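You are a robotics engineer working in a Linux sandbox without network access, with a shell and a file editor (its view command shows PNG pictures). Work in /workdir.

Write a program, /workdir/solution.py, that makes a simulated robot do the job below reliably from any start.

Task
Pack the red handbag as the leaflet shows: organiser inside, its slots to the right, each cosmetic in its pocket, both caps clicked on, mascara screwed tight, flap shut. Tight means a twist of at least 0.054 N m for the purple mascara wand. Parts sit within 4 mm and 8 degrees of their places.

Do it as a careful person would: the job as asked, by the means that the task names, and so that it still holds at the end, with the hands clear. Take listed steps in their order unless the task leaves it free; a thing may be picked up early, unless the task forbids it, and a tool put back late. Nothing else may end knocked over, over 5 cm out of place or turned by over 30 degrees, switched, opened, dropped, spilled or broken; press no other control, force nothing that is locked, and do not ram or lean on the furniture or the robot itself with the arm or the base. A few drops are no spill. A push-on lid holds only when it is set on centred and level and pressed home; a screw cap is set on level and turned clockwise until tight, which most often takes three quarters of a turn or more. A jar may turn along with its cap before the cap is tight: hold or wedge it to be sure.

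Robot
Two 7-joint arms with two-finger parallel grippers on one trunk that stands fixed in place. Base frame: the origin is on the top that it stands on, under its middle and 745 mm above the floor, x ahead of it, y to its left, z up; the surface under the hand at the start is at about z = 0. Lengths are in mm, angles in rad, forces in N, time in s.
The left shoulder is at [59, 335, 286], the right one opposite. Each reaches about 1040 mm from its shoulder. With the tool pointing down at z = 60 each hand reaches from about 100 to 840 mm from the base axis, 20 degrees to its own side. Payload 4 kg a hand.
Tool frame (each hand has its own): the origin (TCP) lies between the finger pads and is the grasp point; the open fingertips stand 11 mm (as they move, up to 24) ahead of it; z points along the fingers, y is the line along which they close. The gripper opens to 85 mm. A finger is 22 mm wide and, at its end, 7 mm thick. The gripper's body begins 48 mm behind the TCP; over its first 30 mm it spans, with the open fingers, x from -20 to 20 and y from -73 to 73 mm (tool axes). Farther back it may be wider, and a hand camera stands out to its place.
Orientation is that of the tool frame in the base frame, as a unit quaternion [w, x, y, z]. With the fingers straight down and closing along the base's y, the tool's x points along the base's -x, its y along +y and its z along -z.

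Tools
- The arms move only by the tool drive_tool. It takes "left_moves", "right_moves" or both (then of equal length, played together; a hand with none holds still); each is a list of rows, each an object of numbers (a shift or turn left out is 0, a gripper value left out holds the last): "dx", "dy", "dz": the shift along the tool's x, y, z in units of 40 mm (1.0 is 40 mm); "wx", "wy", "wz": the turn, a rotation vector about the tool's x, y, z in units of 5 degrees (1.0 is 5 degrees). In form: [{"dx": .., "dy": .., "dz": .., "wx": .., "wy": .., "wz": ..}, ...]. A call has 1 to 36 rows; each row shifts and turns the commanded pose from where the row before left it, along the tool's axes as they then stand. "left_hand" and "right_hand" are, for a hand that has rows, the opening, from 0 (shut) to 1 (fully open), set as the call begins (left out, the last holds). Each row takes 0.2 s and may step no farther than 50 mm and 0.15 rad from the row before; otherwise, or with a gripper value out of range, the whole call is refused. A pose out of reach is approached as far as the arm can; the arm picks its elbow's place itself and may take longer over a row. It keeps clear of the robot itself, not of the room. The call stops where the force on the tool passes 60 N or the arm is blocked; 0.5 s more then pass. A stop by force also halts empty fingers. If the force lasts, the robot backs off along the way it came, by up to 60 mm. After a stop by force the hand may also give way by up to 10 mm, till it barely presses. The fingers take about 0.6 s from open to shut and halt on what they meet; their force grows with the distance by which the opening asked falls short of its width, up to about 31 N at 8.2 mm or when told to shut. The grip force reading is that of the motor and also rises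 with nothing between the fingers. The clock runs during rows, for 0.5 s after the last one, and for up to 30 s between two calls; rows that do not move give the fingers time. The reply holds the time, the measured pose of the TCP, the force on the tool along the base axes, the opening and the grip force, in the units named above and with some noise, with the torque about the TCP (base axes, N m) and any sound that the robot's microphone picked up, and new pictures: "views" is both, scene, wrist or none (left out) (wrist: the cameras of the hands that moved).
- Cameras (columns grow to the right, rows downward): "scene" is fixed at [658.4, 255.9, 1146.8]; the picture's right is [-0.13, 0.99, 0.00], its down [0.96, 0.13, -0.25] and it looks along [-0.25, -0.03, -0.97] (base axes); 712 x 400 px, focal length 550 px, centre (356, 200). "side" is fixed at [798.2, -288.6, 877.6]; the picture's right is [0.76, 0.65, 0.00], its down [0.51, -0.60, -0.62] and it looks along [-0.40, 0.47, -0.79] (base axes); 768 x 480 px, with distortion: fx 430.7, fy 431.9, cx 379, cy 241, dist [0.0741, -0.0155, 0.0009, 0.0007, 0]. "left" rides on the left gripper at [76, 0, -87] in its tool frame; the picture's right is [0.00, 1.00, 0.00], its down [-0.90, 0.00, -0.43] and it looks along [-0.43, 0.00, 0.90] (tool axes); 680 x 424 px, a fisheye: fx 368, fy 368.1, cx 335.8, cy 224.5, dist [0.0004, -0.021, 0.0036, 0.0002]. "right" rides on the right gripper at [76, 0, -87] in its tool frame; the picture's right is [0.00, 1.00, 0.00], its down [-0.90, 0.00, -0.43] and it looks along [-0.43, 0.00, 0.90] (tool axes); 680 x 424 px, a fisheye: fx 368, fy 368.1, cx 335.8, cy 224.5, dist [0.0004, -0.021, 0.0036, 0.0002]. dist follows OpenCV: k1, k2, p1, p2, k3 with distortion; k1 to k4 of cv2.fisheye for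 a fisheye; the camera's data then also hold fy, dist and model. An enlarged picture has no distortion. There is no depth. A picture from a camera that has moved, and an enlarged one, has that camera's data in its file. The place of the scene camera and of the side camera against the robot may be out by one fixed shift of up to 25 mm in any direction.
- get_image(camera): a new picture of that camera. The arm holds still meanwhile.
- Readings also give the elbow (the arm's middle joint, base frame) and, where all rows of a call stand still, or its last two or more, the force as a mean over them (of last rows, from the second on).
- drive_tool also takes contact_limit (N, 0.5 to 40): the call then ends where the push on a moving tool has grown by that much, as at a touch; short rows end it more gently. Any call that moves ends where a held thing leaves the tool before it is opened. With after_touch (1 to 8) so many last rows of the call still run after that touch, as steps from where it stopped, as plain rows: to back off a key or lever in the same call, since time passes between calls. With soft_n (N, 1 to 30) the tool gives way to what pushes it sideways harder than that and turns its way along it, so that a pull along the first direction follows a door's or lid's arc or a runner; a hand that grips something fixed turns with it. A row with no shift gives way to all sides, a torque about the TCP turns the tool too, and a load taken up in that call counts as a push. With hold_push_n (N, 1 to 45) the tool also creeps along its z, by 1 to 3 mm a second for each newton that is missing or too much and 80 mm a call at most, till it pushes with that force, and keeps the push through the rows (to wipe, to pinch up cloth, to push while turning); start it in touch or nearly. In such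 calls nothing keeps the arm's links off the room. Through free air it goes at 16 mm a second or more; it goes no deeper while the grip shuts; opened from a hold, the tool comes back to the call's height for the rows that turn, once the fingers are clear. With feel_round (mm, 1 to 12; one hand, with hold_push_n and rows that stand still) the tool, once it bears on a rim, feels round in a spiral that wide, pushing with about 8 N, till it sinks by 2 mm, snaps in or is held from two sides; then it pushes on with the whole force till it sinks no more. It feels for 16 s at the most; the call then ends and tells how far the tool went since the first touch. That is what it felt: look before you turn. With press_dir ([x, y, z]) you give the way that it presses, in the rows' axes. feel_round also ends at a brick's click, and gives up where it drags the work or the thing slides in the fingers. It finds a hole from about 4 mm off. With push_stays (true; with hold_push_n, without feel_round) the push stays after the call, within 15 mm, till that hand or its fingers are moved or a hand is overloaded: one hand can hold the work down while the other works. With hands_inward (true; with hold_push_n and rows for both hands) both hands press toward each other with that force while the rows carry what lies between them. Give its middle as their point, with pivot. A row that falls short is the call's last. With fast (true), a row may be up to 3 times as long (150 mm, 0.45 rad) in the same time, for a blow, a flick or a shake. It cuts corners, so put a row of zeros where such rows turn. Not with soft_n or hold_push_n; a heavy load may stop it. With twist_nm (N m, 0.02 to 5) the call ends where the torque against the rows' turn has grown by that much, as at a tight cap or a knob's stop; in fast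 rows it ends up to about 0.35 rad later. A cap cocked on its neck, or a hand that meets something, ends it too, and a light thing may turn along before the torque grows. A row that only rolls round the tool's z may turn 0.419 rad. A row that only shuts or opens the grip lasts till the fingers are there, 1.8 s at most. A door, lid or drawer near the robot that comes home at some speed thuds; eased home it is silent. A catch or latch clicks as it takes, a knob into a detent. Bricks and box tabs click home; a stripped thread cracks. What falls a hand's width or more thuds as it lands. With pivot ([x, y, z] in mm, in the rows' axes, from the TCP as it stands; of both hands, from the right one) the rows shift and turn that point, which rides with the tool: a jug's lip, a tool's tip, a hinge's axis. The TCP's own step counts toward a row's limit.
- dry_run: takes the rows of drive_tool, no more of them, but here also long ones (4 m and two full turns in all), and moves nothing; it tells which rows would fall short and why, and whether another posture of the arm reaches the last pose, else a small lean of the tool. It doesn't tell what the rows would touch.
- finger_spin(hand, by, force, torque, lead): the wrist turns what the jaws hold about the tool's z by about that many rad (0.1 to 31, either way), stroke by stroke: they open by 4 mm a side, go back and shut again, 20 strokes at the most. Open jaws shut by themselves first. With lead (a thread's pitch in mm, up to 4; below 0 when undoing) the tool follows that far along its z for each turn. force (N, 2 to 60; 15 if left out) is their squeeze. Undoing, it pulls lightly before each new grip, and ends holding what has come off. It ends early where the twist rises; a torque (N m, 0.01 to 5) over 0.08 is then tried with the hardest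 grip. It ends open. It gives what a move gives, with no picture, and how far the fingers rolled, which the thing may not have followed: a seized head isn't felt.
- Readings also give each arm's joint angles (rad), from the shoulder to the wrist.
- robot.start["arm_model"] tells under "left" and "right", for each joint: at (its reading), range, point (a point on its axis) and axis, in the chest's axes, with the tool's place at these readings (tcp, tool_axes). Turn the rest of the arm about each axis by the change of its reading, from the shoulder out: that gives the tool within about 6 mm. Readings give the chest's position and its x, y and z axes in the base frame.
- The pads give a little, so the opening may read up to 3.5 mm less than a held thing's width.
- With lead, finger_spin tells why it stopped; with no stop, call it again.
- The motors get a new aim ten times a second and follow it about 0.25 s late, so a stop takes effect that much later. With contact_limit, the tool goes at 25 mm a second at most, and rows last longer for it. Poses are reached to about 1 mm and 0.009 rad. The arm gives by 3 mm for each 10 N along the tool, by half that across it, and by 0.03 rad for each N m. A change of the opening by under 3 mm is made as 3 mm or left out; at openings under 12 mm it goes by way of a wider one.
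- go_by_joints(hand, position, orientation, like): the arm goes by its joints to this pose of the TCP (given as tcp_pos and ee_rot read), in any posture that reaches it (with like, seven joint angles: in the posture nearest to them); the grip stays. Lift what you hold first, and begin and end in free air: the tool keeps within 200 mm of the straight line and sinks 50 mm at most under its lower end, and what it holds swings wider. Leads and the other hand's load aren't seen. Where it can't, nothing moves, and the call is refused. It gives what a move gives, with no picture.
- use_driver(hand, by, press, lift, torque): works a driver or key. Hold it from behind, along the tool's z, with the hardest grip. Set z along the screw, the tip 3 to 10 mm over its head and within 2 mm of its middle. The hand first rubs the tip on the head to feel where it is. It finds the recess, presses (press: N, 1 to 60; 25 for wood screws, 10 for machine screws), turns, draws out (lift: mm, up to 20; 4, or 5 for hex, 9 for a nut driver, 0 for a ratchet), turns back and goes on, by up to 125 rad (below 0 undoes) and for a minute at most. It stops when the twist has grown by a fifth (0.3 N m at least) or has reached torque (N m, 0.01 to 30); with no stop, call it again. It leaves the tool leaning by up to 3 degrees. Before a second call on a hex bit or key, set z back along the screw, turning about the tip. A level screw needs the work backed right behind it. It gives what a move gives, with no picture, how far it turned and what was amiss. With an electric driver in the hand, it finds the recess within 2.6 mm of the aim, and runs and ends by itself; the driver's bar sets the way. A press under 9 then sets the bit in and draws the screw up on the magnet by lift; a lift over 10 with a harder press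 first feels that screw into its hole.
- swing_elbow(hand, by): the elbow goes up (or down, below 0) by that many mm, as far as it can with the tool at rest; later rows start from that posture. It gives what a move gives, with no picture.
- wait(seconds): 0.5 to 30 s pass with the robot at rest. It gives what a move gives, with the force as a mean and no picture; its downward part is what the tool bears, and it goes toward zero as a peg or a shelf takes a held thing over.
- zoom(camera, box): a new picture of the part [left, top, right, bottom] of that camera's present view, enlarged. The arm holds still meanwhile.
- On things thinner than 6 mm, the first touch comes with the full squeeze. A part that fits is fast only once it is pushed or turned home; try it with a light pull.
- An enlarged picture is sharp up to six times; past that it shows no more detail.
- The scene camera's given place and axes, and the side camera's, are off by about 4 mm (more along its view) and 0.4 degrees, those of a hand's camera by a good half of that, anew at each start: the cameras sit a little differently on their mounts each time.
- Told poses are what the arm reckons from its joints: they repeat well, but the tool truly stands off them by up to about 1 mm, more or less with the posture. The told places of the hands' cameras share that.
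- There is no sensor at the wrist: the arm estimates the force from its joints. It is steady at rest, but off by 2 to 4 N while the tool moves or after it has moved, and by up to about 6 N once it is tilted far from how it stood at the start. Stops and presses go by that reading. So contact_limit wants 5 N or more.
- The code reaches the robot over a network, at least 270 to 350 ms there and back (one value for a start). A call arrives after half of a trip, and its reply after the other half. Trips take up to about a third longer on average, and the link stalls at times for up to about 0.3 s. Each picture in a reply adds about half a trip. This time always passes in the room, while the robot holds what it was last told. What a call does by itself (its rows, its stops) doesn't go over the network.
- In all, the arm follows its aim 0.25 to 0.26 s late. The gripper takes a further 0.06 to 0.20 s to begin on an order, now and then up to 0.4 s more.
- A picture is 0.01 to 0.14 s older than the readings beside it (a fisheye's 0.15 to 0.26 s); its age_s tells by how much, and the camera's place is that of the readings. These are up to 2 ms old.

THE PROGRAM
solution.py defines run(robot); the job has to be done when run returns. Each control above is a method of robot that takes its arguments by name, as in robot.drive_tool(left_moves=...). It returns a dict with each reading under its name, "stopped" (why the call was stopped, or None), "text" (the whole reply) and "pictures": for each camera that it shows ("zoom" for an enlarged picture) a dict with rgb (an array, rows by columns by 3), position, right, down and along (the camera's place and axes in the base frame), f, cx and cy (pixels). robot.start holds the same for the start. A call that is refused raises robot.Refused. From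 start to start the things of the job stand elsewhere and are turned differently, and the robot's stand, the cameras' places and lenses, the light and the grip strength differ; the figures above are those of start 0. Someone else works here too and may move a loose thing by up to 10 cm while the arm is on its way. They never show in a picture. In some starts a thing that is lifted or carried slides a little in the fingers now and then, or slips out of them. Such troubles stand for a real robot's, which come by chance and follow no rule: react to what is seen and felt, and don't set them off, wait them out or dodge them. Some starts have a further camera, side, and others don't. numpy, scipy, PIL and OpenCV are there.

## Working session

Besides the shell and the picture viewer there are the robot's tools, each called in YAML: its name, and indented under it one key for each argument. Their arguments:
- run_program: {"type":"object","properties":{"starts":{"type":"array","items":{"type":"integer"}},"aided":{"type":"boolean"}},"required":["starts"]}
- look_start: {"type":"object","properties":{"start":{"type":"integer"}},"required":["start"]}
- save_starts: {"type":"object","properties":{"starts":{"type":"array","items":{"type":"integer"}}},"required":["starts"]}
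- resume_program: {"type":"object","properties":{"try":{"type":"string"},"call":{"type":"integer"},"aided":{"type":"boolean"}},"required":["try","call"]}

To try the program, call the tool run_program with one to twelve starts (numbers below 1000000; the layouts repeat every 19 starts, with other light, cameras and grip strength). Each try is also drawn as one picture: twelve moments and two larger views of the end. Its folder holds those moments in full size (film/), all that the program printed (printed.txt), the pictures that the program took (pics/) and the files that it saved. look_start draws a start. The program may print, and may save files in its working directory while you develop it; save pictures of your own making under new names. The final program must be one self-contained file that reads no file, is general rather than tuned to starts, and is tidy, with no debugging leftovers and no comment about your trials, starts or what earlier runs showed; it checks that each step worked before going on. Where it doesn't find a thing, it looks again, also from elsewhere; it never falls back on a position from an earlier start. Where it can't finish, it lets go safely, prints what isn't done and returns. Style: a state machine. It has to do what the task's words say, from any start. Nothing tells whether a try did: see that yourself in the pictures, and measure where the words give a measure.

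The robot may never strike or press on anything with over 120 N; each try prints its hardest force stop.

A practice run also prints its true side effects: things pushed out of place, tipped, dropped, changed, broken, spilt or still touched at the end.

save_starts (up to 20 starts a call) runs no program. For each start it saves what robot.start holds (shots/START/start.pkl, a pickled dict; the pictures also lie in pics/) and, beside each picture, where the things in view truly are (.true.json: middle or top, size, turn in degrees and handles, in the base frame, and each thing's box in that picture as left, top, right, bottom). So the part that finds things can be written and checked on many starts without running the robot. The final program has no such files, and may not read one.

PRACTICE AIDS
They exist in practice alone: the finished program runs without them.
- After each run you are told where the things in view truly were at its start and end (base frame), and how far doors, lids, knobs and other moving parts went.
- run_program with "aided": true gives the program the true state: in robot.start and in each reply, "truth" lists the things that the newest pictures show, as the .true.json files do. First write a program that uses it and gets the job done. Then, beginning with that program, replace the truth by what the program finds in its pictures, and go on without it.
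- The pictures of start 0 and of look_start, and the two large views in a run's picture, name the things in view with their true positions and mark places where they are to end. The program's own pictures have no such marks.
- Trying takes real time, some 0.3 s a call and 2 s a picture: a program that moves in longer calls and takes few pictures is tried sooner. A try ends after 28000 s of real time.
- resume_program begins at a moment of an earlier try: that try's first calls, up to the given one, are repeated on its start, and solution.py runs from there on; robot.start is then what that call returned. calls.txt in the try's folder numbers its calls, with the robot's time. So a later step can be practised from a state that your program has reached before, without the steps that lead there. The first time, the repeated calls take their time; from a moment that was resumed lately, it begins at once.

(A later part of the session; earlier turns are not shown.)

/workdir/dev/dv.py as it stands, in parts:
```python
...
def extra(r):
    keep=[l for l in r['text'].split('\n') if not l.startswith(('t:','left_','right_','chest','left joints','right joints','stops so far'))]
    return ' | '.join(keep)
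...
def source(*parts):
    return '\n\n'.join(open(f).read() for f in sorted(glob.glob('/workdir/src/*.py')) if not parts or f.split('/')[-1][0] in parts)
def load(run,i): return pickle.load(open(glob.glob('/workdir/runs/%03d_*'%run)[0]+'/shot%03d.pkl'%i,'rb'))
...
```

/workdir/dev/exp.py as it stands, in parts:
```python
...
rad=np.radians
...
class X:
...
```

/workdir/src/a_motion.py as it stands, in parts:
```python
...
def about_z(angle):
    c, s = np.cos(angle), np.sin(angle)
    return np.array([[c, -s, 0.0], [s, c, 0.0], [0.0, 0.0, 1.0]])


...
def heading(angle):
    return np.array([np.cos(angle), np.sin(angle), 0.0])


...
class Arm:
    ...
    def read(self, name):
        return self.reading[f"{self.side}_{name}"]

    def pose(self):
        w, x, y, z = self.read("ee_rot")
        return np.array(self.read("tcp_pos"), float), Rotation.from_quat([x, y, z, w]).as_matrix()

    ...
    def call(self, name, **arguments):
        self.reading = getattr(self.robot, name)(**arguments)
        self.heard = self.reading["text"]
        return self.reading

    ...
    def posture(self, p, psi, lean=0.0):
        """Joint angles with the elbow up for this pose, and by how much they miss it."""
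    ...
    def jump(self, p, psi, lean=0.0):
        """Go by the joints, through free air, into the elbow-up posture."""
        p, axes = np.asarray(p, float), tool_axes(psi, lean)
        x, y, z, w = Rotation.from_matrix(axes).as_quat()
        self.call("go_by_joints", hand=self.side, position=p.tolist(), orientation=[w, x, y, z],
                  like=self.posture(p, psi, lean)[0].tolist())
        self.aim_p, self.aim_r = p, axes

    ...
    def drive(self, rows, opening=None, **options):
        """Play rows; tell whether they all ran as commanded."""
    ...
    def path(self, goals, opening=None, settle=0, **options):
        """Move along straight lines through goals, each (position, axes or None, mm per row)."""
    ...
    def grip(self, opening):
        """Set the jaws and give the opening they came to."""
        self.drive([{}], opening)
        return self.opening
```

```bash
cd /workdir; cut -c1-280 runs/015_start17/printed.txt
```

```text
   wand [350.0, 222.0, 95.0] -91.0 0 [54.0, 137.0] tube -91.0 [350.0, 223.0, 66.0] rel 0.0 org [351.0, 287.0, 78.0] 89.0 j7 1.044 tcp [349.8 223.7 146.6] F [-0.9, -0.4, 0.9]
   wand [351.0, 223.0, 94.0] 10.0 1 [52.0, 136.0] tube -96.0 [351.0, 223.0, 66.0] rel 254.0 org [352.0, 287.0, 78.0] 89.0 j7 2.601 tcp [350.6 222.3 144. ] F [-0.3, -1.3, 6.5]
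   wand [350.0, 224.0, 93.0] 109.0 2 [51.0, 135.0] tube -104.0 [351.0, 224.0, 66.0] rel 147.0 org [352.0, 287.0, 78.0] 89.0 j7 3.075 tcp [349.9 223.7 143.2] F [1.2, 0.9, 7.6]
   wand [350.0, 223.0, 92.0] -150.0 1 [50.0, 134.0] tube -110.0 [350.0, 223.0, 66.0] rel 40.0 org [352.0, 287.0, 78.0] 89.0 j7 3.074 tcp [350.3 223.  143.3] F [-0.3, 1.9, 5.4]
   wand [351.0, 224.0, 91.0] -50.0 0 [49.0, 132.0] tube -117.0 [351.0, 224.0, 66.0] rel 293.0 org [352.0, 287.0, 78.0] 89.0 j7 3.077 tcp [350.3 224.2 143.1] F [-0.8, 1.2, 6.8]
   wand [350.0, 223.0, 91.0] 52.0 1 [49.0, 132.0] tube 35.0 [350.0, 223.0, 66.0] rel 343.0 org [352.0, 287.0, 78.0] 89.0 j7 3.077 tcp [350.2 223.4 143.3] F [-1.0, 1.5, 5.8]
   wand [350.0, 223.0, 91.0] -68.0 1 [49.0, 132.0] tube -85.0 [350.0, 223.0, 66.0] rel 343.0 org [351.0, 287.0, 78.0] 89.0 j7 1.169 tcp [350.  222.8 145.6] F [-1.1, 0.0, 1.8]
   wand [351.0, 223.0, 91.0] 152.0 0 [49.0, 132.0] tube 135.0 [351.0, 223.0, 66.0] rel 343.0 org [353.0, 288.0, 78.0] 88.0 j7 3.068 tcp [349.7 223.5 145.3] F [1.1, 2.7, 1.9]
F 4 M [0.08, 0.06, 0.07, 0.14, -0.09, 0.13, 0.22, -0.05, 0.01, 0.25, 0.17, 0.0, 0.22] 0.09307692307692308
   wand [351.0, 223.0, 91.0] 152.0 0 [49.0, 132.0] tube 135.0 [351.0, 223.0, 66.0] rel 343.0 org [353.0, 288.0, 78.0] 88.0 j7 3.051 tcp [349.7 223.4 145.4] F [0.4, 0.9, -0.3]
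   wand [351.0, 223.0, 91.0] 33.0 1 [49.0, 132.0] tube 16.0 [351.0, 223.0, 66.0] rel 343.0 org [353.0, 288.0, 78.0] 88.0 j7 1.124 tcp [350.7 223.6 145.2] F [0.5, 0.5, 8.9]
   wand [351.0, 223.0, 91.0] -104.0 1 [49.0, 132.0] tube -121.0 [351.0, 223.0, 66.0] rel 343.0 org [353.0, 288.0, 78.0] 88.0 j7 3.074 tcp [350.4 223.1 144.4] F [0.1, 0.6, 6.8]
F 8 M [0.15, 0.19, 0.12, 0.28, 0.29, 0.22, 0.23, 0.3, 0.31, 0.02, 0.13, -0.11, -0.05] 0.16
   wand [350.0, 223.0, 91.0] -104.0 0 [49.0, 132.0] tube -121.0 [350.0, 223.0, 66.0] rel 343.0 org [353.0, 288.0, 78.0] 88.0 j7 3.056 tcp [349.4 223.  144.6] F [0.2, -0.4, -0.1]
   wand [351.0, 223.0, 90.0] 137.0 1 [49.0, 132.0] tube 124.0 [351.0, 224.0, 66.0] rel 347.0 org [353.0, 288.0, 78.0] 88.0 j7 1.122 tcp [351.1 222.9 143.8] F [1.2, 0.2, 10.7]
   wand [352.0, 223.0, 90.0] -2.0 1 [49.0, 132.0] tube -16.0 [352.0, 223.0, 66.0] rel 346.0 org [353.0, 288.0, 78.0] 88.0 j7 3.077 tcp [350.8 223.4 142.9] F [0.2, 0.7, 11.9]
F 12 M [0.11, 0.03, 0.19, -0.06, 0.09, 0.14, 0.01, 0.13, 0.0, 0.24, 0.18, 0.25, 0.17] 0.11384615384615385
   wand [351.0, 224.0, 91.0] -2.0 1 [49.0, 132.0] tube -15.0 [351.0, 224.0, 66.0] rel 347.0 org [353.0, 288.0, 78.0] 88.0 j7 3.063 tcp [349.8 224.4 143.5] F [0.3, -1.2, 0.0]
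   wand [352.0, 222.0, 90.0] -114.0 2 [48.0, 132.0] tube -123.0 [352.0, 223.0, 66.0] rel 351.0 org [353.0, 287.0, 78.0] 88.0 j7 1.152 tcp [351.1 223.3 141.7] F [-1.3, 0.0, 14.7]
   wand [350.0, 223.0, 90.0] 108.0 2 [49.0, 132.0] tube 99.0 [351.0, 223.0, 66.0] rel 351.0 org [353.0, 287.0, 78.0] 88.0 j7 3.079 tcp [351. 223. 141.] F [0.8, 0.2, 13.0]
F 16 M [0.1, 0.07, 0.0, 0.19, 0.12, -0.11, 0.07, 0.09, 0.1, 0.05, 0.06, -0.03, 0.08] 0.06076923076923076
   wand [349.0, 223.0, 91.0] 108.0 2 [49.0, 133.0] tube 98.0 [350.0, 223.0, 66.0] rel 350.0 org [353.0, 287.0, 78.0] 88.0 j7 3.082 tcp [349.5 223.7 141.5] F [2.6, -1.2, 1.8]
   wand [352.0, 222.0, 90.0] 17.0 1 [49.0, 132.0] tube 11.0 [352.0, 223.0, 66.0] rel 354.0 org [353.0, 287.0, 78.0] 88.0 j7 1.286 tcp [351.2 222.9 136. ] F [-0.8, 1.0, 17.9]
   wand [352.0, 222.0, 90.0] -117.0 0 [49.0, 132.0] tube -118.0 [352.0, 222.0, 66.0] rel 359.0 org [353.0, 287.0, 78.0] 88.0 j7 3.067 tcp [351.7 222.2 134.2] F [0.2, 0.4, 17.1]
F 20 M [0.26, 0.14, 0.11, 0.22, 0.19, 0.12, 0.17, 0.29, 0.18, -0.04, 0.05, 0.0, 0.17] 0.14307692307692307
   wand [351.0, 222.0, 91.0] -117.0 0 [49.0, 132.0] tube -118.0 [351.0, 222.0, 66.0] rel 359.0 org [353.0, 287.0, 78.0] 88.0 j7 3.079 tcp [350.6 223.  134.6] F [-0.1, 0.1, 3.7]
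   wand [350.0, 223.0, 91.0] -117.0 0 [49.0, 132.0] tube -118.0 [350.0, 223.0, 66.0] rel 359.0 org [353.0, 287.0, 78.0] 88.0 j7 1.147 tcp [349.2 223.2 145.1] F [0.9, -0.4, 0.3]
   wand [350.0, 223.0, 91.0] -117.0 0 [49.0, 132.0] tube -118.0 [350.0, 223.0, 66.0] rel 359.0 org [353.0, 287.0, 78.0] 88.0 j7 3.06 tcp [349.8 223.5 145.1] F [-0.4, -0.2, 0.1]
F 0 M [-0.04, 0.04, 0.13, 0.1, 0.18, 0.1, 0.11, 0.02, 0.12, 0.03, -0.09, 0.18, 0.31] 0.09153846153846155
   wand [350.0, 223.0, 91.0] -117.0 0 [49.0, 132.0] tube -118.0 [350.0, 223.0, 66.0] rel 359.0 org [353.0, 287.0, 78.0] 88.0 j7 3.061 tcp [349.6 223.3 146. ] F [-0.2, 0.0, -0.5]
   wand [350.0, 223.0, 91.0] -117.0 0 [49.0, 132.0] tube -118.0 [350.0, 223.0, 66.0] rel 359.0 org [353.0, 287.0, 78.0] 88.0 j7 3.061 tcp [349.6 223.3 146. ] F [-0.2, 0.0, -0.5]
```

```bash
cd /workdir; tail -3 runs/015_start17/calls.txt; grep -n . runs/015_start17/calls.txt | sed -n '150,175p' | tr '\n' ';'; cat > solution.py <<'EOF'
exec(open('/workdir/dev/exp.py').read())
def run(robot):
    x=X(robot,[-0.539,-0.548,-2.41,0.00162,0.00022,-0.00017]); L,R=x.L,x.R
    def st():
        v=x.robot.v; x.robot.v=False; x.robot.get_image(camera='right'); x.robot.v=v
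        w,m=x.T['purple mascara wand'],x.T['purple mascara']
        print('   wand',w['centre'],w['yaw'],w['tilt'],w['foot_top_z'],'tube',m['yaw'],m['centre'],'rel',(m['yaw']-w['yaw'])%360,'ML',L.read('moment'),'MR',L.reading['right_moment'],extra(L.reading))
    def roll(deg,n,**k): return L.drive([{'wz':deg/5/n}]*n,**k)
    roll(-150,10); L.drive([{}]*2); L.aim_p,L.aim_r=L.pose()
    L.go([349.4,223.4,141],settle=2); L.grip(0)
    L.go([349.4,223.4,290],step=15)
    L.jump([400,-20,300],rad(90)); L.drive([{}]*2)
    p=L.pose()[0]; g=p-[0,0,23.7+50]
    ax=np.array([[0,0,-1.],[-1,0,0],[0,1,0]]).T
    ax=about_z(rad(-30))@ax
    q=Rotation.from_matrix(ax).as_quat()
    R.reading=L.reading
    R.call('go_by_joints',hand='right',position=(g-ax[:,2]*90).tolist(),orientation=[q[3],*q[:3]])
    R.aim_p,R.aim_r=R.pose()
    def rel(d): R.drive([dict(dx=d[0]/40/4,dy=d[1]/40/4,dz=d[2]/40/4)]*4+[{},{}])
    R.grip(40); x.robot.get_image(camera='right'); m=x.T['purple mascara']; print(m)
    pr,ar=R.pose(); rel(ar.T@(np.array([m['centre'][0]-0.7,m['centre'][1],g[2]])-pr)); R.grip(0); st()
    for k in range(4): roll(-10,2); L.drive([{}]*2); st()
    for k in range(22): roll(5,2); L.drive([{}]*2); st()
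EOF
```

```text
309 539.7 s get_image
310 540.9 s drive_tool
311 541.2 s get_image
150:150 308.0 s drive_tool;151:151 312.5 s drive_tool;152:152 313.8 s drive_tool;153:153 315.2 s drive_tool;154:154 316.6 s drive_tool;155:155 318.0 s drive_tool;156:156 319.7 s drive_tool;157:157 327.2 s drive_tool;158:158 327.5 s get_image;159:159 329.1 s drive_tool;160:160 330.3 s drive_tool;161:161 331.8 s drive_tool;162:162 336.2 s drive_tool;163:163 337.4 s drive_tool;164:164 338.9 s drive_tool;165:165 340.3 s drive_tool;166:166 341.5 s drive_tool;167:167 343.1 s drive_tool;168:168 344.5 s drive_tool;169:169 345.8 s drive_tool;170:170 347.3 s drive_tool;171:171 348.6 s drive_tool;172:172 349.9 s drive_tool;173:173 351.3 s drive_tool;174:174 351.6 s get_image;175:175 353.2 s drive_tool;
```

resume_program:
  try: "015_start17"
  call: 160
  aided: true

```text
start 17: the program crashed; ended at 351 s after 8 calls; force stops 0; side effects: bag mascara wand is still touched; picture: runs/016_start17/film.png
truly, at the start (base frame, mm): red handbag middle [348.0, 287.0, 80.0], turned 89.0 degrees; beige organiser middle [240.0, 30.0, 72.0], turned 89.0 degrees; gold lipstick middle [359.0, -43.0, 46.0], turned 89.0 degrees; purple mascara middle [360.0, 27.0, 41.0], turned 89.0 degrees; teal perfume spray middle [361.0, 97.0, 50.0], turned 89.0 degrees; orange serum bottle middle [411.0, 486.0, 69.0], turned 89.0 degrees; pink highlighter carton middle [301.0, 507.0, 46.0], turned 89.0 degrees; black blusher compact middle [302.0, 587.0, 40.0], turned 89.0 degrees; gold lipstick cap middle [439.0, -44.0, 31.0], turned 89.0 degrees; purple mascara wand middle [440.0, 26.0, 70.0], turned 89.0 degrees; teal perfume cap middle [441.0, 96.0, 35.0], turned 89.0 degrees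; steel wand stand middle [440.0, 26.0, 49.0], turned 89.0 degrees; red handbag flap middle [238.0, 288.0, 163.0], turned to 172.0 degrees (shut 0.0, open 172.0); white work board middle [338.0, 287.0, 11.0], turned 89.0 degrees
truly, at the end (base frame, mm): red handbag middle [349.0, 287.0, 80.0], turned 89.0 degrees; beige organiser middle [351.0, 287.0, 78.0], turned 89.0 degrees; purple mascara middle [400.0, -20.0, 225.0], turned 175.0 degrees; teal perfume spray middle [351.0, 256.0, 75.0], turned -177.0 degrees; orange serum bottle middle [411.0, 486.0, 69.0], turned 89.0 degrees; pink highlighter carton middle [301.0, 507.0, 46.0], turned 89.0 degrees; black blusher compact middle [302.0, 587.0, 40.0], turned 89.0 degrees; gold lipstick cap middle [350.0, 190.0, 90.0], turned 89.0 degrees; purple mascara wand middle [400.0, -20.0, 250.0], turned -168.0 degrees; teal perfume cap middle [351.0, 256.0, 108.0], turned 93.0 degrees; steel wand stand middle [440.0, 26.0, 49.0], turned 89.0 degrees; red handbag flap middle [238.0, 288.0, 163.0], turned to 172.0 degrees (shut 0.0, open 172.0); white work board middle [338.0, 287.0, 11.0], turned 89.0 degrees
truly, parts that move: red handbag flap turns from 0 (shut) to 172 (open) degrees: 172 at the start, 172 to 172 on the way, 172 at the end
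 #1 drive l 10  [348.8, 223.9, 142.7] F [0.3, 1.0, -0.3] M [-0.04, -0.1, 0.14] op 24.8 0.0   t 333.3
 #2 drive l 2  [348.9, 223.9, 142.9] F [0.3, 0.9, -0.2] M [-0.04, -0.1, 0.15] op 24.8 0.0   t 334.5
 #3 drive l 3  [349.0, 223.0, 140.9] F [1.0, 1.1, -1.2] M [-0.09, 0.08, 0.17] op 24.8 0.0   t 336.0
 #4 drive l 1 {'left_hand': 0.0} [349.0, 223.0, 141.0] F [1.0, 1.0, -1.1] M [-0.08, 0.07, 0.17] op 15.5 21.9   t 337.2
 #5 drive l 10  [349.5, 223.4, 290.4] F [0.1, -0.5, -2.1] M [0.26, 0.06, 0.15] op 15.5 22.1   t 340.0
 #6 go_by l 0  [400.4, -19.8, 300.0] F [-0.1, 0.6, -0.1] M [-0.04, 0.15, 0.07] op 15.5 22.4   t 349.6
 #7 drive l 2  [400.4, -19.8, 300.0] F [-0.1, 0.7, -0.2] M [-0.05, 0.14, 0.07] op 15.5 22.1   t 350.8
Traceback (most recent call last):
  File "solution.py", line 18, in run
    R.call('go_by_joints',hand='right',position=(g-ax[:,2]*90).tolist(),orientation=[q[3],*q[:3]])
    ~~~~~~^^^^^^^^^^^^^^^^^^^^^^^^^^^^^^^^^^^^^^^^^^^^^^^^^^^^^^^^^^^^^^^^^^^^^^^^^^^^^^^^^^^^^^^^
  File "<string>", line 87, in call
  File "/workdir/dev/dv.py", line 16, in f
    r=getattr(s.r,name)(**k); s.n+=1; s.upd(r)
Refused: it found no way there; nothing moved
```

```bash
cd /workdir; cut -c1-220 runs/016_start17/printed.txt | grep -v 'drive l 2 '
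```

```text
 #1 drive l 10  [348.8, 223.9, 142.7] F [0.3, 1.0, -0.3] M [-0.04, -0.1, 0.14] op 24.8 0.0   t 333.3
 #3 drive l 3  [349.0, 223.0, 140.9] F [1.0, 1.1, -1.2] M [-0.09, 0.08, 0.17] op 24.8 0.0   t 336.0
 #4 drive l 1 {'left_hand': 0.0} [349.0, 223.0, 141.0] F [1.0, 1.0, -1.1] M [-0.08, 0.07, 0.17] op 15.5 21.9   t 337.2
 #5 drive l 10  [349.5, 223.4, 290.4] F [0.1, -0.5, -2.1] M [0.26, 0.06, 0.15] op 15.5 22.1   t 340.0
 #6 go_by l 0  [400.4, -19.8, 300.0] F [-0.1, 0.6, -0.1] M [-0.04, 0.15, 0.07] op 15.5 22.4   t 349.6
Traceback (most recent call last):
  File "solution.py", line 18, in run
    R.call('go_by_joints',hand='right',position=(g-ax[:,2]*90).tolist(),orientation=[q[3],*q[:3]])
    ~~~~~~^^^^^^^^^^^^^^^^^^^^^^^^^^^^^^^^^^^^^^^^^^^^^^^^^^^^^^^^^^^^^^^^^^^^^^^^^^^^^^^^^^^^^^^^
  File "<string>", line 87, in call
  File "/workdir/dev/dv.py", line 16, in f
    r=getattr(s.r,name)(**k); s.n+=1; s.upd(r)
Refused: it found no way there; nothing moved
```

```bash
cd /workdir; python3 - <<'EOF'
import sys; sys.path.insert(0,'dev')
from dv import *
exec(source('a'))
class Rb: start=pickle.load(open('shots/17/start.pkl','rb'))
R=Arm(Rb,'right')
for p in ([500,60,230],[500,-30,230],[450,100,230]):
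  for psi in (50,60,70,80):
    print(p,psi,R.posture(np.array(p,float),np.radians(psi),np.radians(90)))
EOF
```

```text
[500, 60, 230] 50 (array([ 0.47,  0.93, -0.12,  2.37,  0.33, -1.69,  0.15]), 0.060573555081451236)
[500, 60, 230] 60 (array([ 0.  ,  1.02, -0.54,  2.29,  0.67, -1.34,  0.41]), 0.000568405540205439)
[500, 60, 230] 70 (array([-0.5 ,  1.6 , -1.33,  2.15,  0.51, -0.49,  1.17]), 0.08929780736316095)
[500, 60, 230] 80 (array([-0.55,  1.74, -1.5 ,  2.  , -0.  , -0.06,  1.76]), 0.06364210797445706)
[500, -30, 230] 50 (array([-0.59,  1.79, -1.41,  2.45,  0.22, -1.  ,  1.65]), 3.8818776649793367)
[500, -30, 230] 60 (array([ 0.49,  0.96,  0.51,  2.38, -2.28,  1.96,  2.97]), 4.993050973867134)
[500, -30, 230] 70 (array([ 0.38,  0.96,  0.48,  2.24, -2.04,  1.92,  2.97]), 0.006969765098700562)
[500, -30, 230] 80 (array([-0.68,  1.32, -1.05,  2.03, -1.38,  0.58,  2.97]), 0.034804612495816345)
[450, 100, 230] 50 (array([ 0.78,  0.93, -0.  ,  2.42,  0.09, -1.78,  0.02]), 0.00036066735103955496)
[450, 100, 230] 60 (array([ 0.34,  0.97, -0.34,  2.37,  0.49, -1.59,  0.32]), 0.04706013144046754)
[450, 100, 230] 70 (array([-0.1 ,  1.14, -0.78,  2.26,  0.76, -1.11,  0.55]), 0.05522370087547082)
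[450, 100, 230] 80 (array([-0.44,  1.81, -1.54,  2.12, -0.12, -0.29,  1.93]), 0.06263120128616328)
```

```bash
cd /workdir; python3 - <<'EOF'
s=open('solution.py').read()
a=s.index("    L.jump([400,-20,300]"); b=s.index("    R.aim_p,R.aim_r=R.pose()")
s=s[:a]+"""    L.jump([520,150,305],rad(60)); L.drive([{}]*2)
    p=L.pose()[0]; g=p-[0,0,23.7+50]
    R.reading=L.reading
    R.jump(g-heading(rad(60))*70,rad(60),rad(90))
"""+s[b:]
open('solution.py','w').write(s)
EOF
```

```text
(no output)
```

resume_program:
  try: "015_start17"
  call: 160
  aided: true

```text
start 17: the program ran to its end; ended at 440 s after 91 calls; force stops 0; side effects: bag mascara is still touched; bag mascara wand is still touched; picture: runs/017_start17/film.png
truly, at the start (base frame, mm): red handbag middle [348.0, 287.0, 80.0], turned 89.0 degrees; beige organiser middle [240.0, 30.0, 72.0], turned 89.0 degrees; gold lipstick middle [359.0, -43.0, 46.0], turned 89.0 degrees; purple mascara middle [360.0, 27.0, 41.0], turned 89.0 degrees; teal perfume spray middle [361.0, 97.0, 50.0], turned 89.0 degrees; orange serum bottle middle [411.0, 486.0, 69.0], turned 89.0 degrees; pink highlighter carton middle [301.0, 507.0, 46.0], turned 89.0 degrees; black blusher compact middle [302.0, 587.0, 40.0], turned 89.0 degrees; gold lipstick cap middle [439.0, -44.0, 31.0], turned 89.0 degrees; purple mascara wand middle [440.0, 26.0, 70.0], turned 89.0 degrees; teal perfume cap middle [441.0, 96.0, 35.0], turned 89.0 degrees; steel wand stand middle [440.0, 26.0, 49.0], turned 89.0 degrees; red handbag flap middle [238.0, 288.0, 163.0], turned to 172.0 degrees (shut 0.0, open 172.0); white work board middle [338.0, 287.0, 11.0], turned 89.0 degrees
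truly, at the end (base frame, mm): red handbag middle [349.0, 287.0, 80.0], turned 89.0 degrees; beige organiser middle [351.0, 287.0, 78.0], turned 89.0 degrees; gold lipstick middle [350.0, 190.0, 71.0], turned -91.0 degrees; purple mascara middle [519.0, 149.0, 231.0], turned 131.0 degrees; teal perfume spray middle [351.0, 256.0, 75.0], turned -177.0 degrees; orange serum bottle middle [411.0, 486.0, 69.0], turned 89.0 degrees; pink highlighter carton middle [301.0, 507.0, 46.0], turned 89.0 degrees; black blusher compact middle [302.0, 587.0, 40.0], turned 89.0 degrees; gold lipstick cap middle [350.0, 190.0, 90.0], turned 89.0 degrees; purple mascara wand middle [520.0, 149.0, 256.0], turned 131.0 degrees; teal perfume cap middle [351.0, 256.0, 108.0], turned 93.0 degrees; steel wand stand middle [440.0, 26.0, 49.0], turned 89.0 degrees; white work board middle [338.0, 287.0, 11.0], turned 89.0 degrees; red handbag flap middle [238.0, 288.0, 163.0], turned to 172.0 degrees (shut 0.0, open 172.0)
truly, parts that move: red handbag flap turns from 0 (shut) to 172 (open) degrees: 172 at the start, 172 to 172 on the way, 172 at the end
 [214.0, 297.0] tube 132.0 [519.0, 149.0, 231.0] rel 0.0 ML [0.36, 0.23, 0.24] MR [0.34, 0.01, 0.43] 
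 #71 drive l 2  [520.0, 150.1, 305.4] F [-0.5, -0.1, 0.1] M [0.27, 0.03, 0.33] op 16.0 21.9   t 420.8
 #72 drive l 2  [520.0, 150.0, 305.5] F [-0.4, 0.1, 0.3] M [0.3, 0.05, 0.25] op 16.0 21.9   t 422.0
   wand [519.0, 149.0, 256.0] 131.0 1 [214.0, 297.0] tube 132.0 [519.0, 149.0, 231.0] rel 1.0 ML [0.3, 0.05, 0.25] MR [0.31, 0.08, 0.61] 
 #74 drive l 2  [520.1, 149.7, 305.2] F [-0.9, 0.5, 0.6] M [0.02, -0.11, 0.27] op 16.0 22.3   t 423.7
 #75 drive l 2  [520.1, 149.7, 305.4] F [-1.1, 0.7, 0.8] M [0.05, -0.09, 0.19] op 16.0 22.3   t 424.9
   wand [520.0, 149.0, 256.0] 131.0 1 [214.0, 297.0] tube 132.0 [519.0, 149.0, 231.0] rel 1.0 ML [0.05, -0.09, 0.19] MR [0.41, 0.11, 0.61] 
 #77 drive l 2  [519.8, 149.5, 305.5] F [0.0, 0.6, -0.7] M [-0.04, 0.07, 0.2] op 15.5 22.1   t 426.7
 #78 drive l 2  [519.9, 149.6, 305.5] F [-0.1, 0.5, -0.7] M [-0.03, 0.08, 0.15] op 15.5 22.0   t 427.9
   wand [520.0, 149.0, 256.0] 131.0 1 [214.0, 297.0] tube 131.0 [520.0, 149.0, 231.0] rel 0.0 ML [-0.03, 0.08, 0.15] MR [0.4, 0.17, 0.52] 
 #80 drive l 2  [520.1, 150.0, 305.2] F [0.4, -0.5, 0.5] M [0.0, 0.13, 0.26] op 15.5 21.9   t 429.6
 #81 drive l 2  [520.1, 149.9, 305.3] F [0.8, -0.7, 1.1] M [0.03, 0.14, 0.18] op 15.5 21.3   t 430.8
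   wand [520.0, 149.0, 256.0] 131.0 1 [214.0, 297.0] tube 131.0 [519.0, 149.0, 231.0] rel 0.0 ML [0.03, 0.14, 0.18] MR [0.37, 0.06, 0.45] 
 #83 drive l 2  [520.0, 149.8, 305.2] F [-0.1, 0.6, 0.3] M [-0.03, 0.06, 0.2] op 16.0 21.8   t 432.5
 #84 drive l 2  [520.0, 149.8, 305.2] F [-0.4, 0.9, 0.2] M [-0.01, 0.09, 0.14] op 16.0 21.9   t 433.8
   wand [520.0, 149.0, 256.0] 131.0 1 [214.0, 297.0] tube 131.0 [520.0, 149.0, 231.0] rel 0.0 ML [-0.01, 0.09, 0.14] MR [0.37, 0.06, 0.34] 
 #86 drive l 2  [520.2, 149.8, 305.1] F [-1.3, -0.2, -0.7] M [0.15, -0.07, 0.17] op 16.0 21.9   t 435.5
 #87 drive l 2  [520.1, 149.7, 305.2] F [-0.9, -0.4, -0.4] M [0.14, -0.08, 0.12] op 16.0 21.7   t 436.7
   wand [520.0, 149.0, 256.0] 131.0 1 [214.0, 297.0] tube 131.0 [519.0, 149.0, 231.0] rel 0.0 ML [0.14, -0.08, 0.12] MR [0.32, 0.03, 0.51] 
 #89 drive l 2  [519.9, 149.7, 305.2] F [-0.4, 0.7, -0.3] M [0.08, 0.12, 0.22] op 16.0 21.8   t 438.4
 #90 drive l 2  [519.8, 149.7, 305.2] F [-0.3, 0.6, -0.2] M [0.1, 0.13, 0.19] op 16.0 21.9   t 439.6
   wand [520.0, 149.0, 256.0] 131.0 1 [214.0, 297.0] tube 131.0 [519.0, 149.0, 231.0] rel 0.0 ML [0.1, 0.13, 0.19] MR [0.3, 0.27, 0.51]
```

```bash
cd /workdir; cut -c1-220 runs/017_start17/printed.txt | grep -v 'drive l 2 '
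```

```text
 #1 drive l 10  [348.8, 223.9, 142.7] F [0.3, 1.0, -0.3] M [-0.04, -0.1, 0.14] op 24.8 0.0   t 333.3
 #3 drive l 3  [349.0, 223.0, 140.9] F [1.0, 1.1, -1.2] M [-0.09, 0.08, 0.17] op 24.8 0.0   t 336.0
 #4 drive l 1 {'left_hand': 0.0} [349.0, 223.0, 141.0] F [1.0, 1.0, -1.1] M [-0.08, 0.07, 0.17] op 15.5 21.9   t 337.2
 #5 drive l 10  [349.5, 223.4, 290.4] F [0.1, -0.5, -2.1] M [0.26, 0.06, 0.15] op 15.5 22.1   t 340.0
 #6 go_by l 0  [520.7, 149.9, 305.0] F [-2.3, 0.1, 0.3] M [0.38, -0.36, 0.09] op 15.5 22.4   t 347.1
 #8 go_by r 0  [485.8, 89.5, 231.4] F [4.4, 0.5, -3.1] M [0.67, -0.12, 0.6] op 85.3 0.0   t 357.7
 #9 drive r 1 {'right_hand': 0.47058823529411764} [485.9, 89.5, 231.4] F [4.3, 0.5, -3.0] M [0.66, -0.11, 0.6] op 40.3 0.1   t 359.1
 #10 shot 0 right
{'name': 'purple mascara', 'centre': [520.0, 149.0, 230.0], 'size': [16.0, 16.0, 62.0], 'yaw': 145.0, 'tilt': 0, 'foot_top_z': [199.0, 262.0]}
 #11 drive r 6  [519.0, 148.9, 230.9] F [3.8, -1.1, -2.6] M [0.36, 0.1, 0.74] op 40.3 0.0   t 361.6
 #12 drive r 1 {'right_hand': 0.0} [519.1, 148.8, 230.9] F [4.0, -1.3, -2.6] M [0.36, 0.05, 0.7] op 15.5 22.4   t 363.0
   wand [520.0, 150.0, 255.0] 162.0 0 [214.0, 297.0] tube 145.0 [520.0, 150.0, 230.0] rel 343.0 ML [0.37, -0.36, 0.09] MR [0.08, -0.02, 0.0] 
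   wand [520.0, 150.0, 255.0] 172.0 0 [214.0, 297.0] tube 145.0 [520.0, 150.0, 230.0] rel 333.0 ML [0.08, -0.18, 0.09] MR [0.4, 0.11, 0.62] 
   wand [520.0, 150.0, 255.0] -178.0 0 [214.0, 297.0] tube 145.0 [520.0, 150.0, 230.0] rel 323.0 ML [0.17, -0.12, 0.17] MR [0.36, 0.11, 0.63] 
   wand [520.0, 150.0, 255.0] -168.0 0 [214.0, 297.0] tube 145.0 [520.0, 150.0, 230.0] rel 313.0 ML [0.12, -0.01, 0.05] MR [0.35, 0.11, 0.62] 
   wand [520.0, 150.0, 255.0] -158.0 0 [214.0, 297.0] tube 145.0 [520.0, 150.0, 230.0] rel 303.0 ML [0.22, -0.11, 0.18] MR [0.38, 0.09, 0.63] 
   wand [520.0, 150.0, 255.0] -163.0 0 [214.0, 297.0] tube 145.0 [520.0, 150.0, 230.0] rel 308.0 ML [-0.01, -0.25, 0.02] MR [0.4, 0.09, 0.63] 
   wand [520.0, 150.0, 255.0] -168.0 0 [214.0, 297.0] tube 145.0 [520.0, 150.0, 230.0] rel 313.0 ML [0.25, -0.13, -0.09] MR [0.4, 0.09, 0.62] 
   wand [520.0, 150.0, 255.0] -173.0 0 [214.0, 297.0] tube 145.0 [520.0, 150.0, 230.0] rel 318.0 ML [0.15, -0.06, 0.04] MR [0.42, 0.08, 0.65] 
   wand [520.0, 150.0, 255.0] -178.0 0 [214.0, 297.0] tube 145.0 [520.0, 150.0, 230.0] rel 323.0 ML [0.0, 0.03, 0.01] MR [0.42, 0.08, 0.64] 
   wand [520.0, 150.0, 255.0] 178.0 0 [214.0, 297.0] tube 145.0 [520.0, 150.0, 230.0] rel 327.0 ML [0.13, 0.05, -0.11] MR [0.41, 0.07, 0.65] 
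   wand [520.0, 150.0, 255.0] 172.0 0 [214.0, 297.0] tube 145.0 [520.0, 150.0, 230.0] rel 333.0 ML [0.1, 0.06, 0.02] MR [0.42, 0.08, 0.64] 
   wand [520.0, 150.0, 255.0] 167.0 0 [214.0, 297.0] tube 145.0 [520.0, 150.0, 230.0] rel 338.0 ML [0.38, 0.23, 0.09] MR [0.42, 0.07, 0.62] 
   wand [520.0, 150.0, 255.0] 162.0 0 [214.0, 297.0] tube 145.0 [520.0, 150.0, 230.0] rel 343.0 ML [0.46, 0.09, 0.02] MR [0.43, 0.07, 0.61] 
   wand [520.0, 150.0, 255.0] 157.0 0 [214.0, 297.0] tube 145.0 [520.0, 150.0, 230.0] rel 348.0 ML [0.31, 0.03, 0.05] MR [0.42, 0.07, 0.57] 
   wand [520.0, 150.0, 255.0] 152.0 0 [214.0, 297.0] tube 145.0 [520.0, 150.0, 230.0] rel 353.0 ML [0.17, 0.1, 0.02] MR [0.43, 0.06, 0.56] 
   wand [520.0, 150.0, 255.0] 148.0 0 [214.0, 297.0] tube 142.0 [520.0, 150.0, 230.0] rel 354.0 ML [0.02, 0.21, 0.1] MR [0.39, 0.08, 0.57] 
   wand [519.0, 149.0, 255.0] 142.0 0 [214.0, 297.0] tube 137.0 [519.0, 149.0, 230.0] rel 355.0 ML [-0.09, 0.09, 0.08] MR [0.4, 0.07, 0.59] 
   wand [520.0, 149.0, 255.0] 138.0 0 [214.0, 297.0] tube 137.0 [520.0, 149.0, 230.0] rel 359.0 ML [0.09, 0.17, 0.12] MR [0.41, 0.12, 0.5] 
   wand [520.0, 150.0, 256.0] 134.0 1 [214.0, 297.0] tube 134.0 [520.0, 149.0, 231.0] rel 0.0 ML [0.1, 0.15, 0.13] MR [0.34, -0.01, 0.35] 
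   wand [520.0, 149.0, 256.0] 132.0 1 [214.0, 297.0] tube 132.0 [519.0, 149.0, 231.0] rel 0.0 ML [0.36, 0.23, 0.24] MR [0.34, 0.01, 0.43] 
   wand [519.0, 149.0, 256.0] 131.0 1 [214.0, 297.0] tube 132.0 [519.0, 149.0, 231.0] rel 1.0 ML [0.3, 0.05, 0.25] MR [0.31, 0.08, 0.61] 
   wand [520.0, 149.0, 256.0] 131.0 1 [214.0, 297.0] tube 132.0 [519.0, 149.0, 231.0] rel 1.0 ML [0.05, -0.09, 0.19] MR [0.41, 0.11, 0.61] 
   wand [520.0, 149.0, 256.0] 131.0 1 [214.0, 297.0] tube 131.0 [520.0, 149.0, 231.0] rel 0.0 ML [-0.03, 0.08, 0.15] MR [0.4, 0.17, 0.52] 
   wand [520.0, 149.0, 256.0] 131.0 1 [214.0, 297.0] tube 131.0 [519.0, 149.0, 231.0] rel 0.0 ML [0.03, 0.14, 0.18] MR [0.37, 0.06, 0.45] 
   wand [520.0, 149.0, 256.0] 131.0 1 [214.0, 297.0] tube 131.0 [520.0, 149.0, 231.0] rel 0.0 ML [-0.01, 0.09, 0.14] MR [0.37, 0.06, 0.34] 
   wand [520.0, 149.0, 256.0] 131.0 1 [214.0, 297.0] tube 131.0 [519.0, 149.0, 231.0] rel 0.0 ML [0.14, -0.08, 0.12] MR [0.32, 0.03, 0.51] 
   wand [520.0, 149.0, 256.0] 131.0 1 [214.0, 297.0] tube 131.0 [519.0, 149.0, 231.0] rel 0.0 ML [0.1, 0.13, 0.19] MR [0.3, 0.27, 0.51] 
```

```bash
cd /workdir; cat > solution.py <<'EOF'
exec(open('/workdir/dev/exp.py').read())
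def run(robot):
    x=X(robot,[-0.539,-0.548,-2.41,0.00162,0.00022,-0.00017]); L=x.L
    def st():
        v=x.robot.v; x.robot.v=False; x.robot.get_image(camera='left'); x.robot.v=v
        w,m,o=x.T['purple mascara wand'],x.T['purple mascara'],x.T['beige organiser']
        print('   wand',w['centre'],w['yaw'],w['tilt'],w['foot_top_z'],'tube',m['yaw'],m['centre'],m['tilt'],'rel',(m['yaw']-w['yaw'])%360,'org',o['centre'],o['yaw'],o['tilt'],'tcp',L.pose()[0],'F',L.read('contact_force'),'M',L.read('moment'),extra(L.reading))
    st(); x.robot.v=False
    def roll(deg,n,**k): return L.drive([{'wz':deg/5/n}]*n,**k)
    def shift(v,**k):
        d=L.pose()[1].T@np.array(v,float)/40/3; L.drive([dict(dx=d[0],dy=d[1],dz=d[2])]*3+[{},{}],**k)
    roll(-240,12); L.drive([{}]*2)
    for k in range(2): shift(np.array([349.4,223.4,145.5])-L.pose()[0])
    L.grip(0); st()
    F=10
    L.drive([{}]*4,hold_push_n=F)
    for s in (2,1,1,1):
        shift([0,s,0],hold_push_n=F); st()
        for k in range(2): roll(20,3,hold_push_n=F); st()
    shift([0,-5,0],hold_push_n=F); st()
    f=L.read('contact_force')[2]; L.drive([{'dz':-(f*0.32+1)/40},{},{}]); L.grip(24); st()
EOF
```

```text
(no output)
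```

resume_program:
  try: "015_start17"
  call: 160
  aided: true

```text
start 17: the program ran to its end; ended at 374 s after 37 calls; force stops 0; side effects: none; picture: runs/018_start17/film.png
truly, at the start (base frame, mm): red handbag middle [348.0, 287.0, 80.0], turned 89.0 degrees; beige organiser middle [240.0, 30.0, 72.0], turned 89.0 degrees; gold lipstick middle [359.0, -43.0, 46.0], turned 89.0 degrees; purple mascara middle [360.0, 27.0, 41.0], turned 89.0 degrees; teal perfume spray middle [361.0, 97.0, 50.0], turned 89.0 degrees; orange serum bottle middle [411.0, 486.0, 69.0], turned 89.0 degrees; pink highlighter carton middle [301.0, 507.0, 46.0], turned 89.0 degrees; black blusher compact middle [302.0, 587.0, 40.0], turned 89.0 degrees; gold lipstick cap middle [439.0, -44.0, 31.0], turned 89.0 degrees; purple mascara wand middle [440.0, 26.0, 70.0], turned 89.0 degrees; teal perfume cap middle [441.0, 96.0, 35.0], turned 89.0 degrees; steel wand stand middle [440.0, 26.0, 49.0], turned 89.0 degrees; red handbag flap middle [238.0, 288.0, 163.0], turned to 172.0 degrees (shut 0.0, open 172.0); white work board middle [338.0, 287.0, 11.0], turned 89.0 degrees
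truly, at the end (base frame, mm): red handbag middle [349.0, 287.0, 80.0], turned 89.0 degrees; beige organiser middle [351.0, 288.0, 78.0], turned 89.0 degrees; gold lipstick middle [350.0, 191.0, 71.0], turned -91.0 degrees; purple mascara middle [349.0, 223.0, 66.0], turned -121.0 degrees; teal perfume spray middle [351.0, 257.0, 75.0], turned -175.0 degrees; orange serum bottle middle [411.0, 486.0, 69.0], turned 89.0 degrees; pink highlighter carton middle [301.0, 507.0, 46.0], turned 89.0 degrees; black blusher compact middle [302.0, 587.0, 40.0], turned 89.0 degrees; gold lipstick cap middle [350.0, 191.0, 90.0], turned 89.0 degrees; purple mascara wand middle [349.0, 223.0, 91.0], turned -107.0 degrees; teal perfume cap middle [351.0, 257.0, 108.0], turned 95.0 degrees; red handbag flap middle [239.0, 288.0, 163.0], turned to 172.0 degrees (shut 0.0, open 172.0); white work board middle [338.0, 287.0, 11.0], turned 89.0 degrees; steel wand stand middle [440.0, 26.0, 49.0], turned 89.0 degrees
truly, parts that move: red handbag flap turns from 0 (shut) to 172 (open) degrees: 172 at the start, 172 to 172 on the way, 172 at the end
 [351.0, 224.0, 90.0] 32.0 1 [49.0, 132.0] tube 15.0 [351.0, 224.0, 66.0] 1 rel 343.0 org [351.0, 287.0, 78.0] 89.0 0 tcp [351.8 224.8 145.3] F [-1.3, 0.0, 10.6] M [0.38, -0.14, 0.07] 
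   wand [351.0, 224.0, 90.0] 12.0 1 [49.0, 132.0] tube -4.0 [350.0, 224.0, 66.0] 1 rel 344.0 org [351.0, 287.0, 78.0] 89.0 0 tcp [351.7 225.5 145.2] F [0.2, 0.2, 11.5] M [0.22, 0.04, 0.08] 
   wand [350.0, 224.0, 90.0] 12.0 1 [49.0, 132.0] tube -4.0 [350.0, 224.0, 66.0] 1 rel 344.0 org [351.0, 287.0, 78.0] 89.0 0 tcp [351.4 225.6 145.2] F [0.4, -0.4, 9.3] M [0.17, 0.0, 0.07] 
   wand [350.0, 224.0, 90.0] -8.0 1 [49.0, 132.0] tube -23.0 [350.0, 224.0, 66.0] 1 rel 345.0 org [351.0, 287.0, 78.0] 89.0 0 tcp [351.1 225.4 145.1] F [0.0, -1.3, 7.6] M [-0.13, 0.13, 0.24] 
   wand [351.0, 225.0, 90.0] -28.0 2 [49.0, 132.0] tube -42.0 [350.0, 224.0, 66.0] 2 rel 346.0 org [351.0, 287.0, 78.0] 89.0 0 tcp [351.8 225.2 145. ] F [0.2, -1.7, 10.8] M [-0.09, 0.28, 0.09] 
   wand [351.0, 225.0, 90.0] -28.0 2 [49.0, 132.0] tube -42.0 [350.0, 224.0, 66.0] 2 rel 346.0 org [351.0, 287.0, 78.0] 89.0 0 tcp [351.6 225.9 145. ] F [0.3, -2.7, 9.8] M [-0.02, 0.31, 0.05] 
   wand [351.0, 225.0, 91.0] -47.0 2 [49.0, 132.0] tube -62.0 [350.0, 224.0, 66.0] 2 rel 345.0 org [351.0, 287.0, 78.0] 89.0 0 tcp [351.4 226.4 144.9] F [0.1, -0.1, 8.1] M [0.01, 0.24, 0.12] 
   wand [351.0, 225.0, 91.0] -67.0 2 [49.0, 132.0] tube -82.0 [350.0, 225.0, 66.0] 2 rel 345.0 org [351.0, 287.0, 78.0] 89.0 0 tcp [351.3 226.2 144.8] F [-0.3, -0.1, 6.8] M [-0.06, 0.27, 0.23] 
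   wand [351.0, 226.0, 90.0] -67.0 2 [49.0, 132.0] tube -82.0 [350.0, 225.0, 66.0] 2 rel 345.0 org [352.0, 288.0, 78.0] 89.0 0 tcp [351.1 226.8 144.7] F [-1.4, -1.3, 9.6] M [0.01, 0.07, 0.2] 
   wand [351.0, 226.0, 90.0] -88.0 3 [48.0, 132.0] tube -102.0 [350.0, 225.0, 66.0] 3 rel 346.0 org [352.0, 288.0, 78.0] 89.0 0 tcp [351.4 227.  144.6] F [-0.6, 0.9, 13.6] M [-0.03, 0.03, 0.1] 
   wand [351.0, 226.0, 91.0] -107.0 3 [49.0, 133.0] tube -121.0 [351.0, 225.0, 66.0] 3 rel 346.0 org [352.0, 288.0, 78.0] 89.0 0 tcp [351.6 227.  144.7] F [-0.6, -0.4, 10.2] M [0.03, -0.08, 0.18] 
   wand [351.0, 223.0, 90.0] -107.0 1 [49.0, 132.0] tube -121.0 [351.0, 223.0, 66.0] 1 rel 346.0 org [352.0, 288.0, 78.0] 89.0 0 tcp [351.3 222.9 144.4] F [-0.1, 2.8, 11.1] M [0.01, 0.19, 0.11] 
   wand [349.0, 223.0, 91.0] -107.0 0 [49.0, 132.0] tube -121.0 [349.0, 223.0, 66.0] 0 rel 346.0 org [351.0, 288.0, 78.0] 89.0 0 tcp [350.4 223.1 145.3] F [0.9, 1.3, -0.8] M [0.1, 0.09, 0.08]
```

```bash
cd /workdir; cut -c1-260 runs/018_start17/printed.txt
```

```text
   wand [350.0, 223.0, 91.0] 52.0 0 [49.0, 132.0] tube 35.0 [350.0, 223.0, 66.0] 0 rel 343.0 org [351.0, 287.0, 78.0] 89.0 0 tcp [349.2 223.1 143.5] F [1.0, 0.2, -0.2] M [0.17, 0.08, 0.16] 
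   wand [350.0, 222.0, 91.0] 52.0 0 [49.0, 132.0] tube 35.0 [350.0, 222.0, 66.0] 0 rel 343.0 org [351.0, 287.0, 78.0] 89.0 0 tcp [350.4 223.1 146.1] F [-0.4, -0.9, -1.0] M [0.25, -0.01, 0.0] 
   wand [351.0, 223.0, 90.0] 52.0 1 [49.0, 132.0] tube 35.0 [350.0, 223.0, 66.0] 1 rel 343.0 org [351.0, 287.0, 78.0] 89.0 0 tcp [351.4 225.1 145.4] F [-0.8, -1.9, 9.8] M [0.32, -0.08, 0.04] 
   wand [351.0, 224.0, 90.0] 32.0 1 [49.0, 132.0] tube 15.0 [351.0, 224.0, 66.0] 1 rel 343.0 org [351.0, 287.0, 78.0] 89.0 0 tcp [351.8 224.8 145.3] F [-1.3, 0.0, 10.6] M [0.38, -0.14, 0.07] 
   wand [351.0, 224.0, 90.0] 12.0 1 [49.0, 132.0] tube -4.0 [350.0, 224.0, 66.0] 1 rel 344.0 org [351.0, 287.0, 78.0] 89.0 0 tcp [351.7 225.5 145.2] F [0.2, 0.2, 11.5] M [0.22, 0.04, 0.08] 
   wand [350.0, 224.0, 90.0] 12.0 1 [49.0, 132.0] tube -4.0 [350.0, 224.0, 66.0] 1 rel 344.0 org [351.0, 287.0, 78.0] 89.0 0 tcp [351.4 225.6 145.2] F [0.4, -0.4, 9.3] M [0.17, 0.0, 0.07] 
   wand [350.0, 224.0, 90.0] -8.0 1 [49.0, 132.0] tube -23.0 [350.0, 224.0, 66.0] 1 rel 345.0 org [351.0, 287.0, 78.0] 89.0 0 tcp [351.1 225.4 145.1] F [0.0, -1.3, 7.6] M [-0.13, 0.13, 0.24] 
   wand [351.0, 225.0, 90.0] -28.0 2 [49.0, 132.0] tube -42.0 [350.0, 224.0, 66.0] 2 rel 346.0 org [351.0, 287.0, 78.0] 89.0 0 tcp [351.8 225.2 145. ] F [0.2, -1.7, 10.8] M [-0.09, 0.28, 0.09] 
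   wand [351.0, 225.0, 90.0] -28.0 2 [49.0, 132.0] tube -42.0 [350.0, 224.0, 66.0] 2 rel 346.0 org [351.0, 287.0, 78.0] 89.0 0 tcp [351.6 225.9 145. ] F [0.3, -2.7, 9.8] M [-0.02, 0.31, 0.05] 
   wand [351.0, 225.0, 91.0] -47.0 2 [49.0, 132.0] tube -62.0 [350.0, 224.0, 66.0] 2 rel 345.0 org [351.0, 287.0, 78.0] 89.0 0 tcp [351.4 226.4 144.9] F [0.1, -0.1, 8.1] M [0.01, 0.24, 0.12] 
   wand [351.0, 225.0, 91.0] -67.0 2 [49.0, 132.0] tube -82.0 [350.0, 225.0, 66.0] 2 rel 345.0 org [351.0, 287.0, 78.0] 89.0 0 tcp [351.3 226.2 144.8] F [-0.3, -0.1, 6.8] M [-0.06, 0.27, 0.23] 
   wand [351.0, 226.0, 90.0] -67.0 2 [49.0, 132.0] tube -82.0 [350.0, 225.0, 66.0] 2 rel 345.0 org [352.0, 288.0, 78.0] 89.0 0 tcp [351.1 226.8 144.7] F [-1.4, -1.3, 9.6] M [0.01, 0.07, 0.2] 
   wand [351.0, 226.0, 90.0] -88.0 3 [48.0, 132.0] tube -102.0 [350.0, 225.0, 66.0] 3 rel 346.0 org [352.0, 288.0, 78.0] 89.0 0 tcp [351.4 227.  144.6] F [-0.6, 0.9, 13.6] M [-0.03, 0.03, 0.1] 
   wand [351.0, 226.0, 91.0] -107.0 3 [49.0, 133.0] tube -121.0 [351.0, 225.0, 66.0] 3 rel 346.0 org [352.0, 288.0, 78.0] 89.0 0 tcp [351.6 227.  144.7] F [-0.6, -0.4, 10.2] M [0.03, -0.08, 0.18] 
   wand [351.0, 223.0, 90.0] -107.0 1 [49.0, 132.0] tube -121.0 [351.0, 223.0, 66.0] 1 rel 346.0 org [352.0, 288.0, 78.0] 89.0 0 tcp [351.3 222.9 144.4] F [-0.1, 2.8, 11.1] M [0.01, 0.19, 0.11] 
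   wand [349.0, 223.0, 91.0] -107.0 0 [49.0, 132.0] tube -121.0 [349.0, 223.0, 66.0] 0 rel 346.0 org [351.0, 288.0, 78.0] 89.0 0 tcp [350.4 223.1 145.3] F [0.9, 1.3, -0.8] M [0.1, 0.09, 0.08] 
```

```bash
cd /workdir; sed -i 's/for s in (2,1,1,1):/for s in (6,1.5,1.5,1.5,1.5):/; s/shift(\[0,-5,0\]/shift([0,-12,0]/' solution.py
```

```text
(no output)
```

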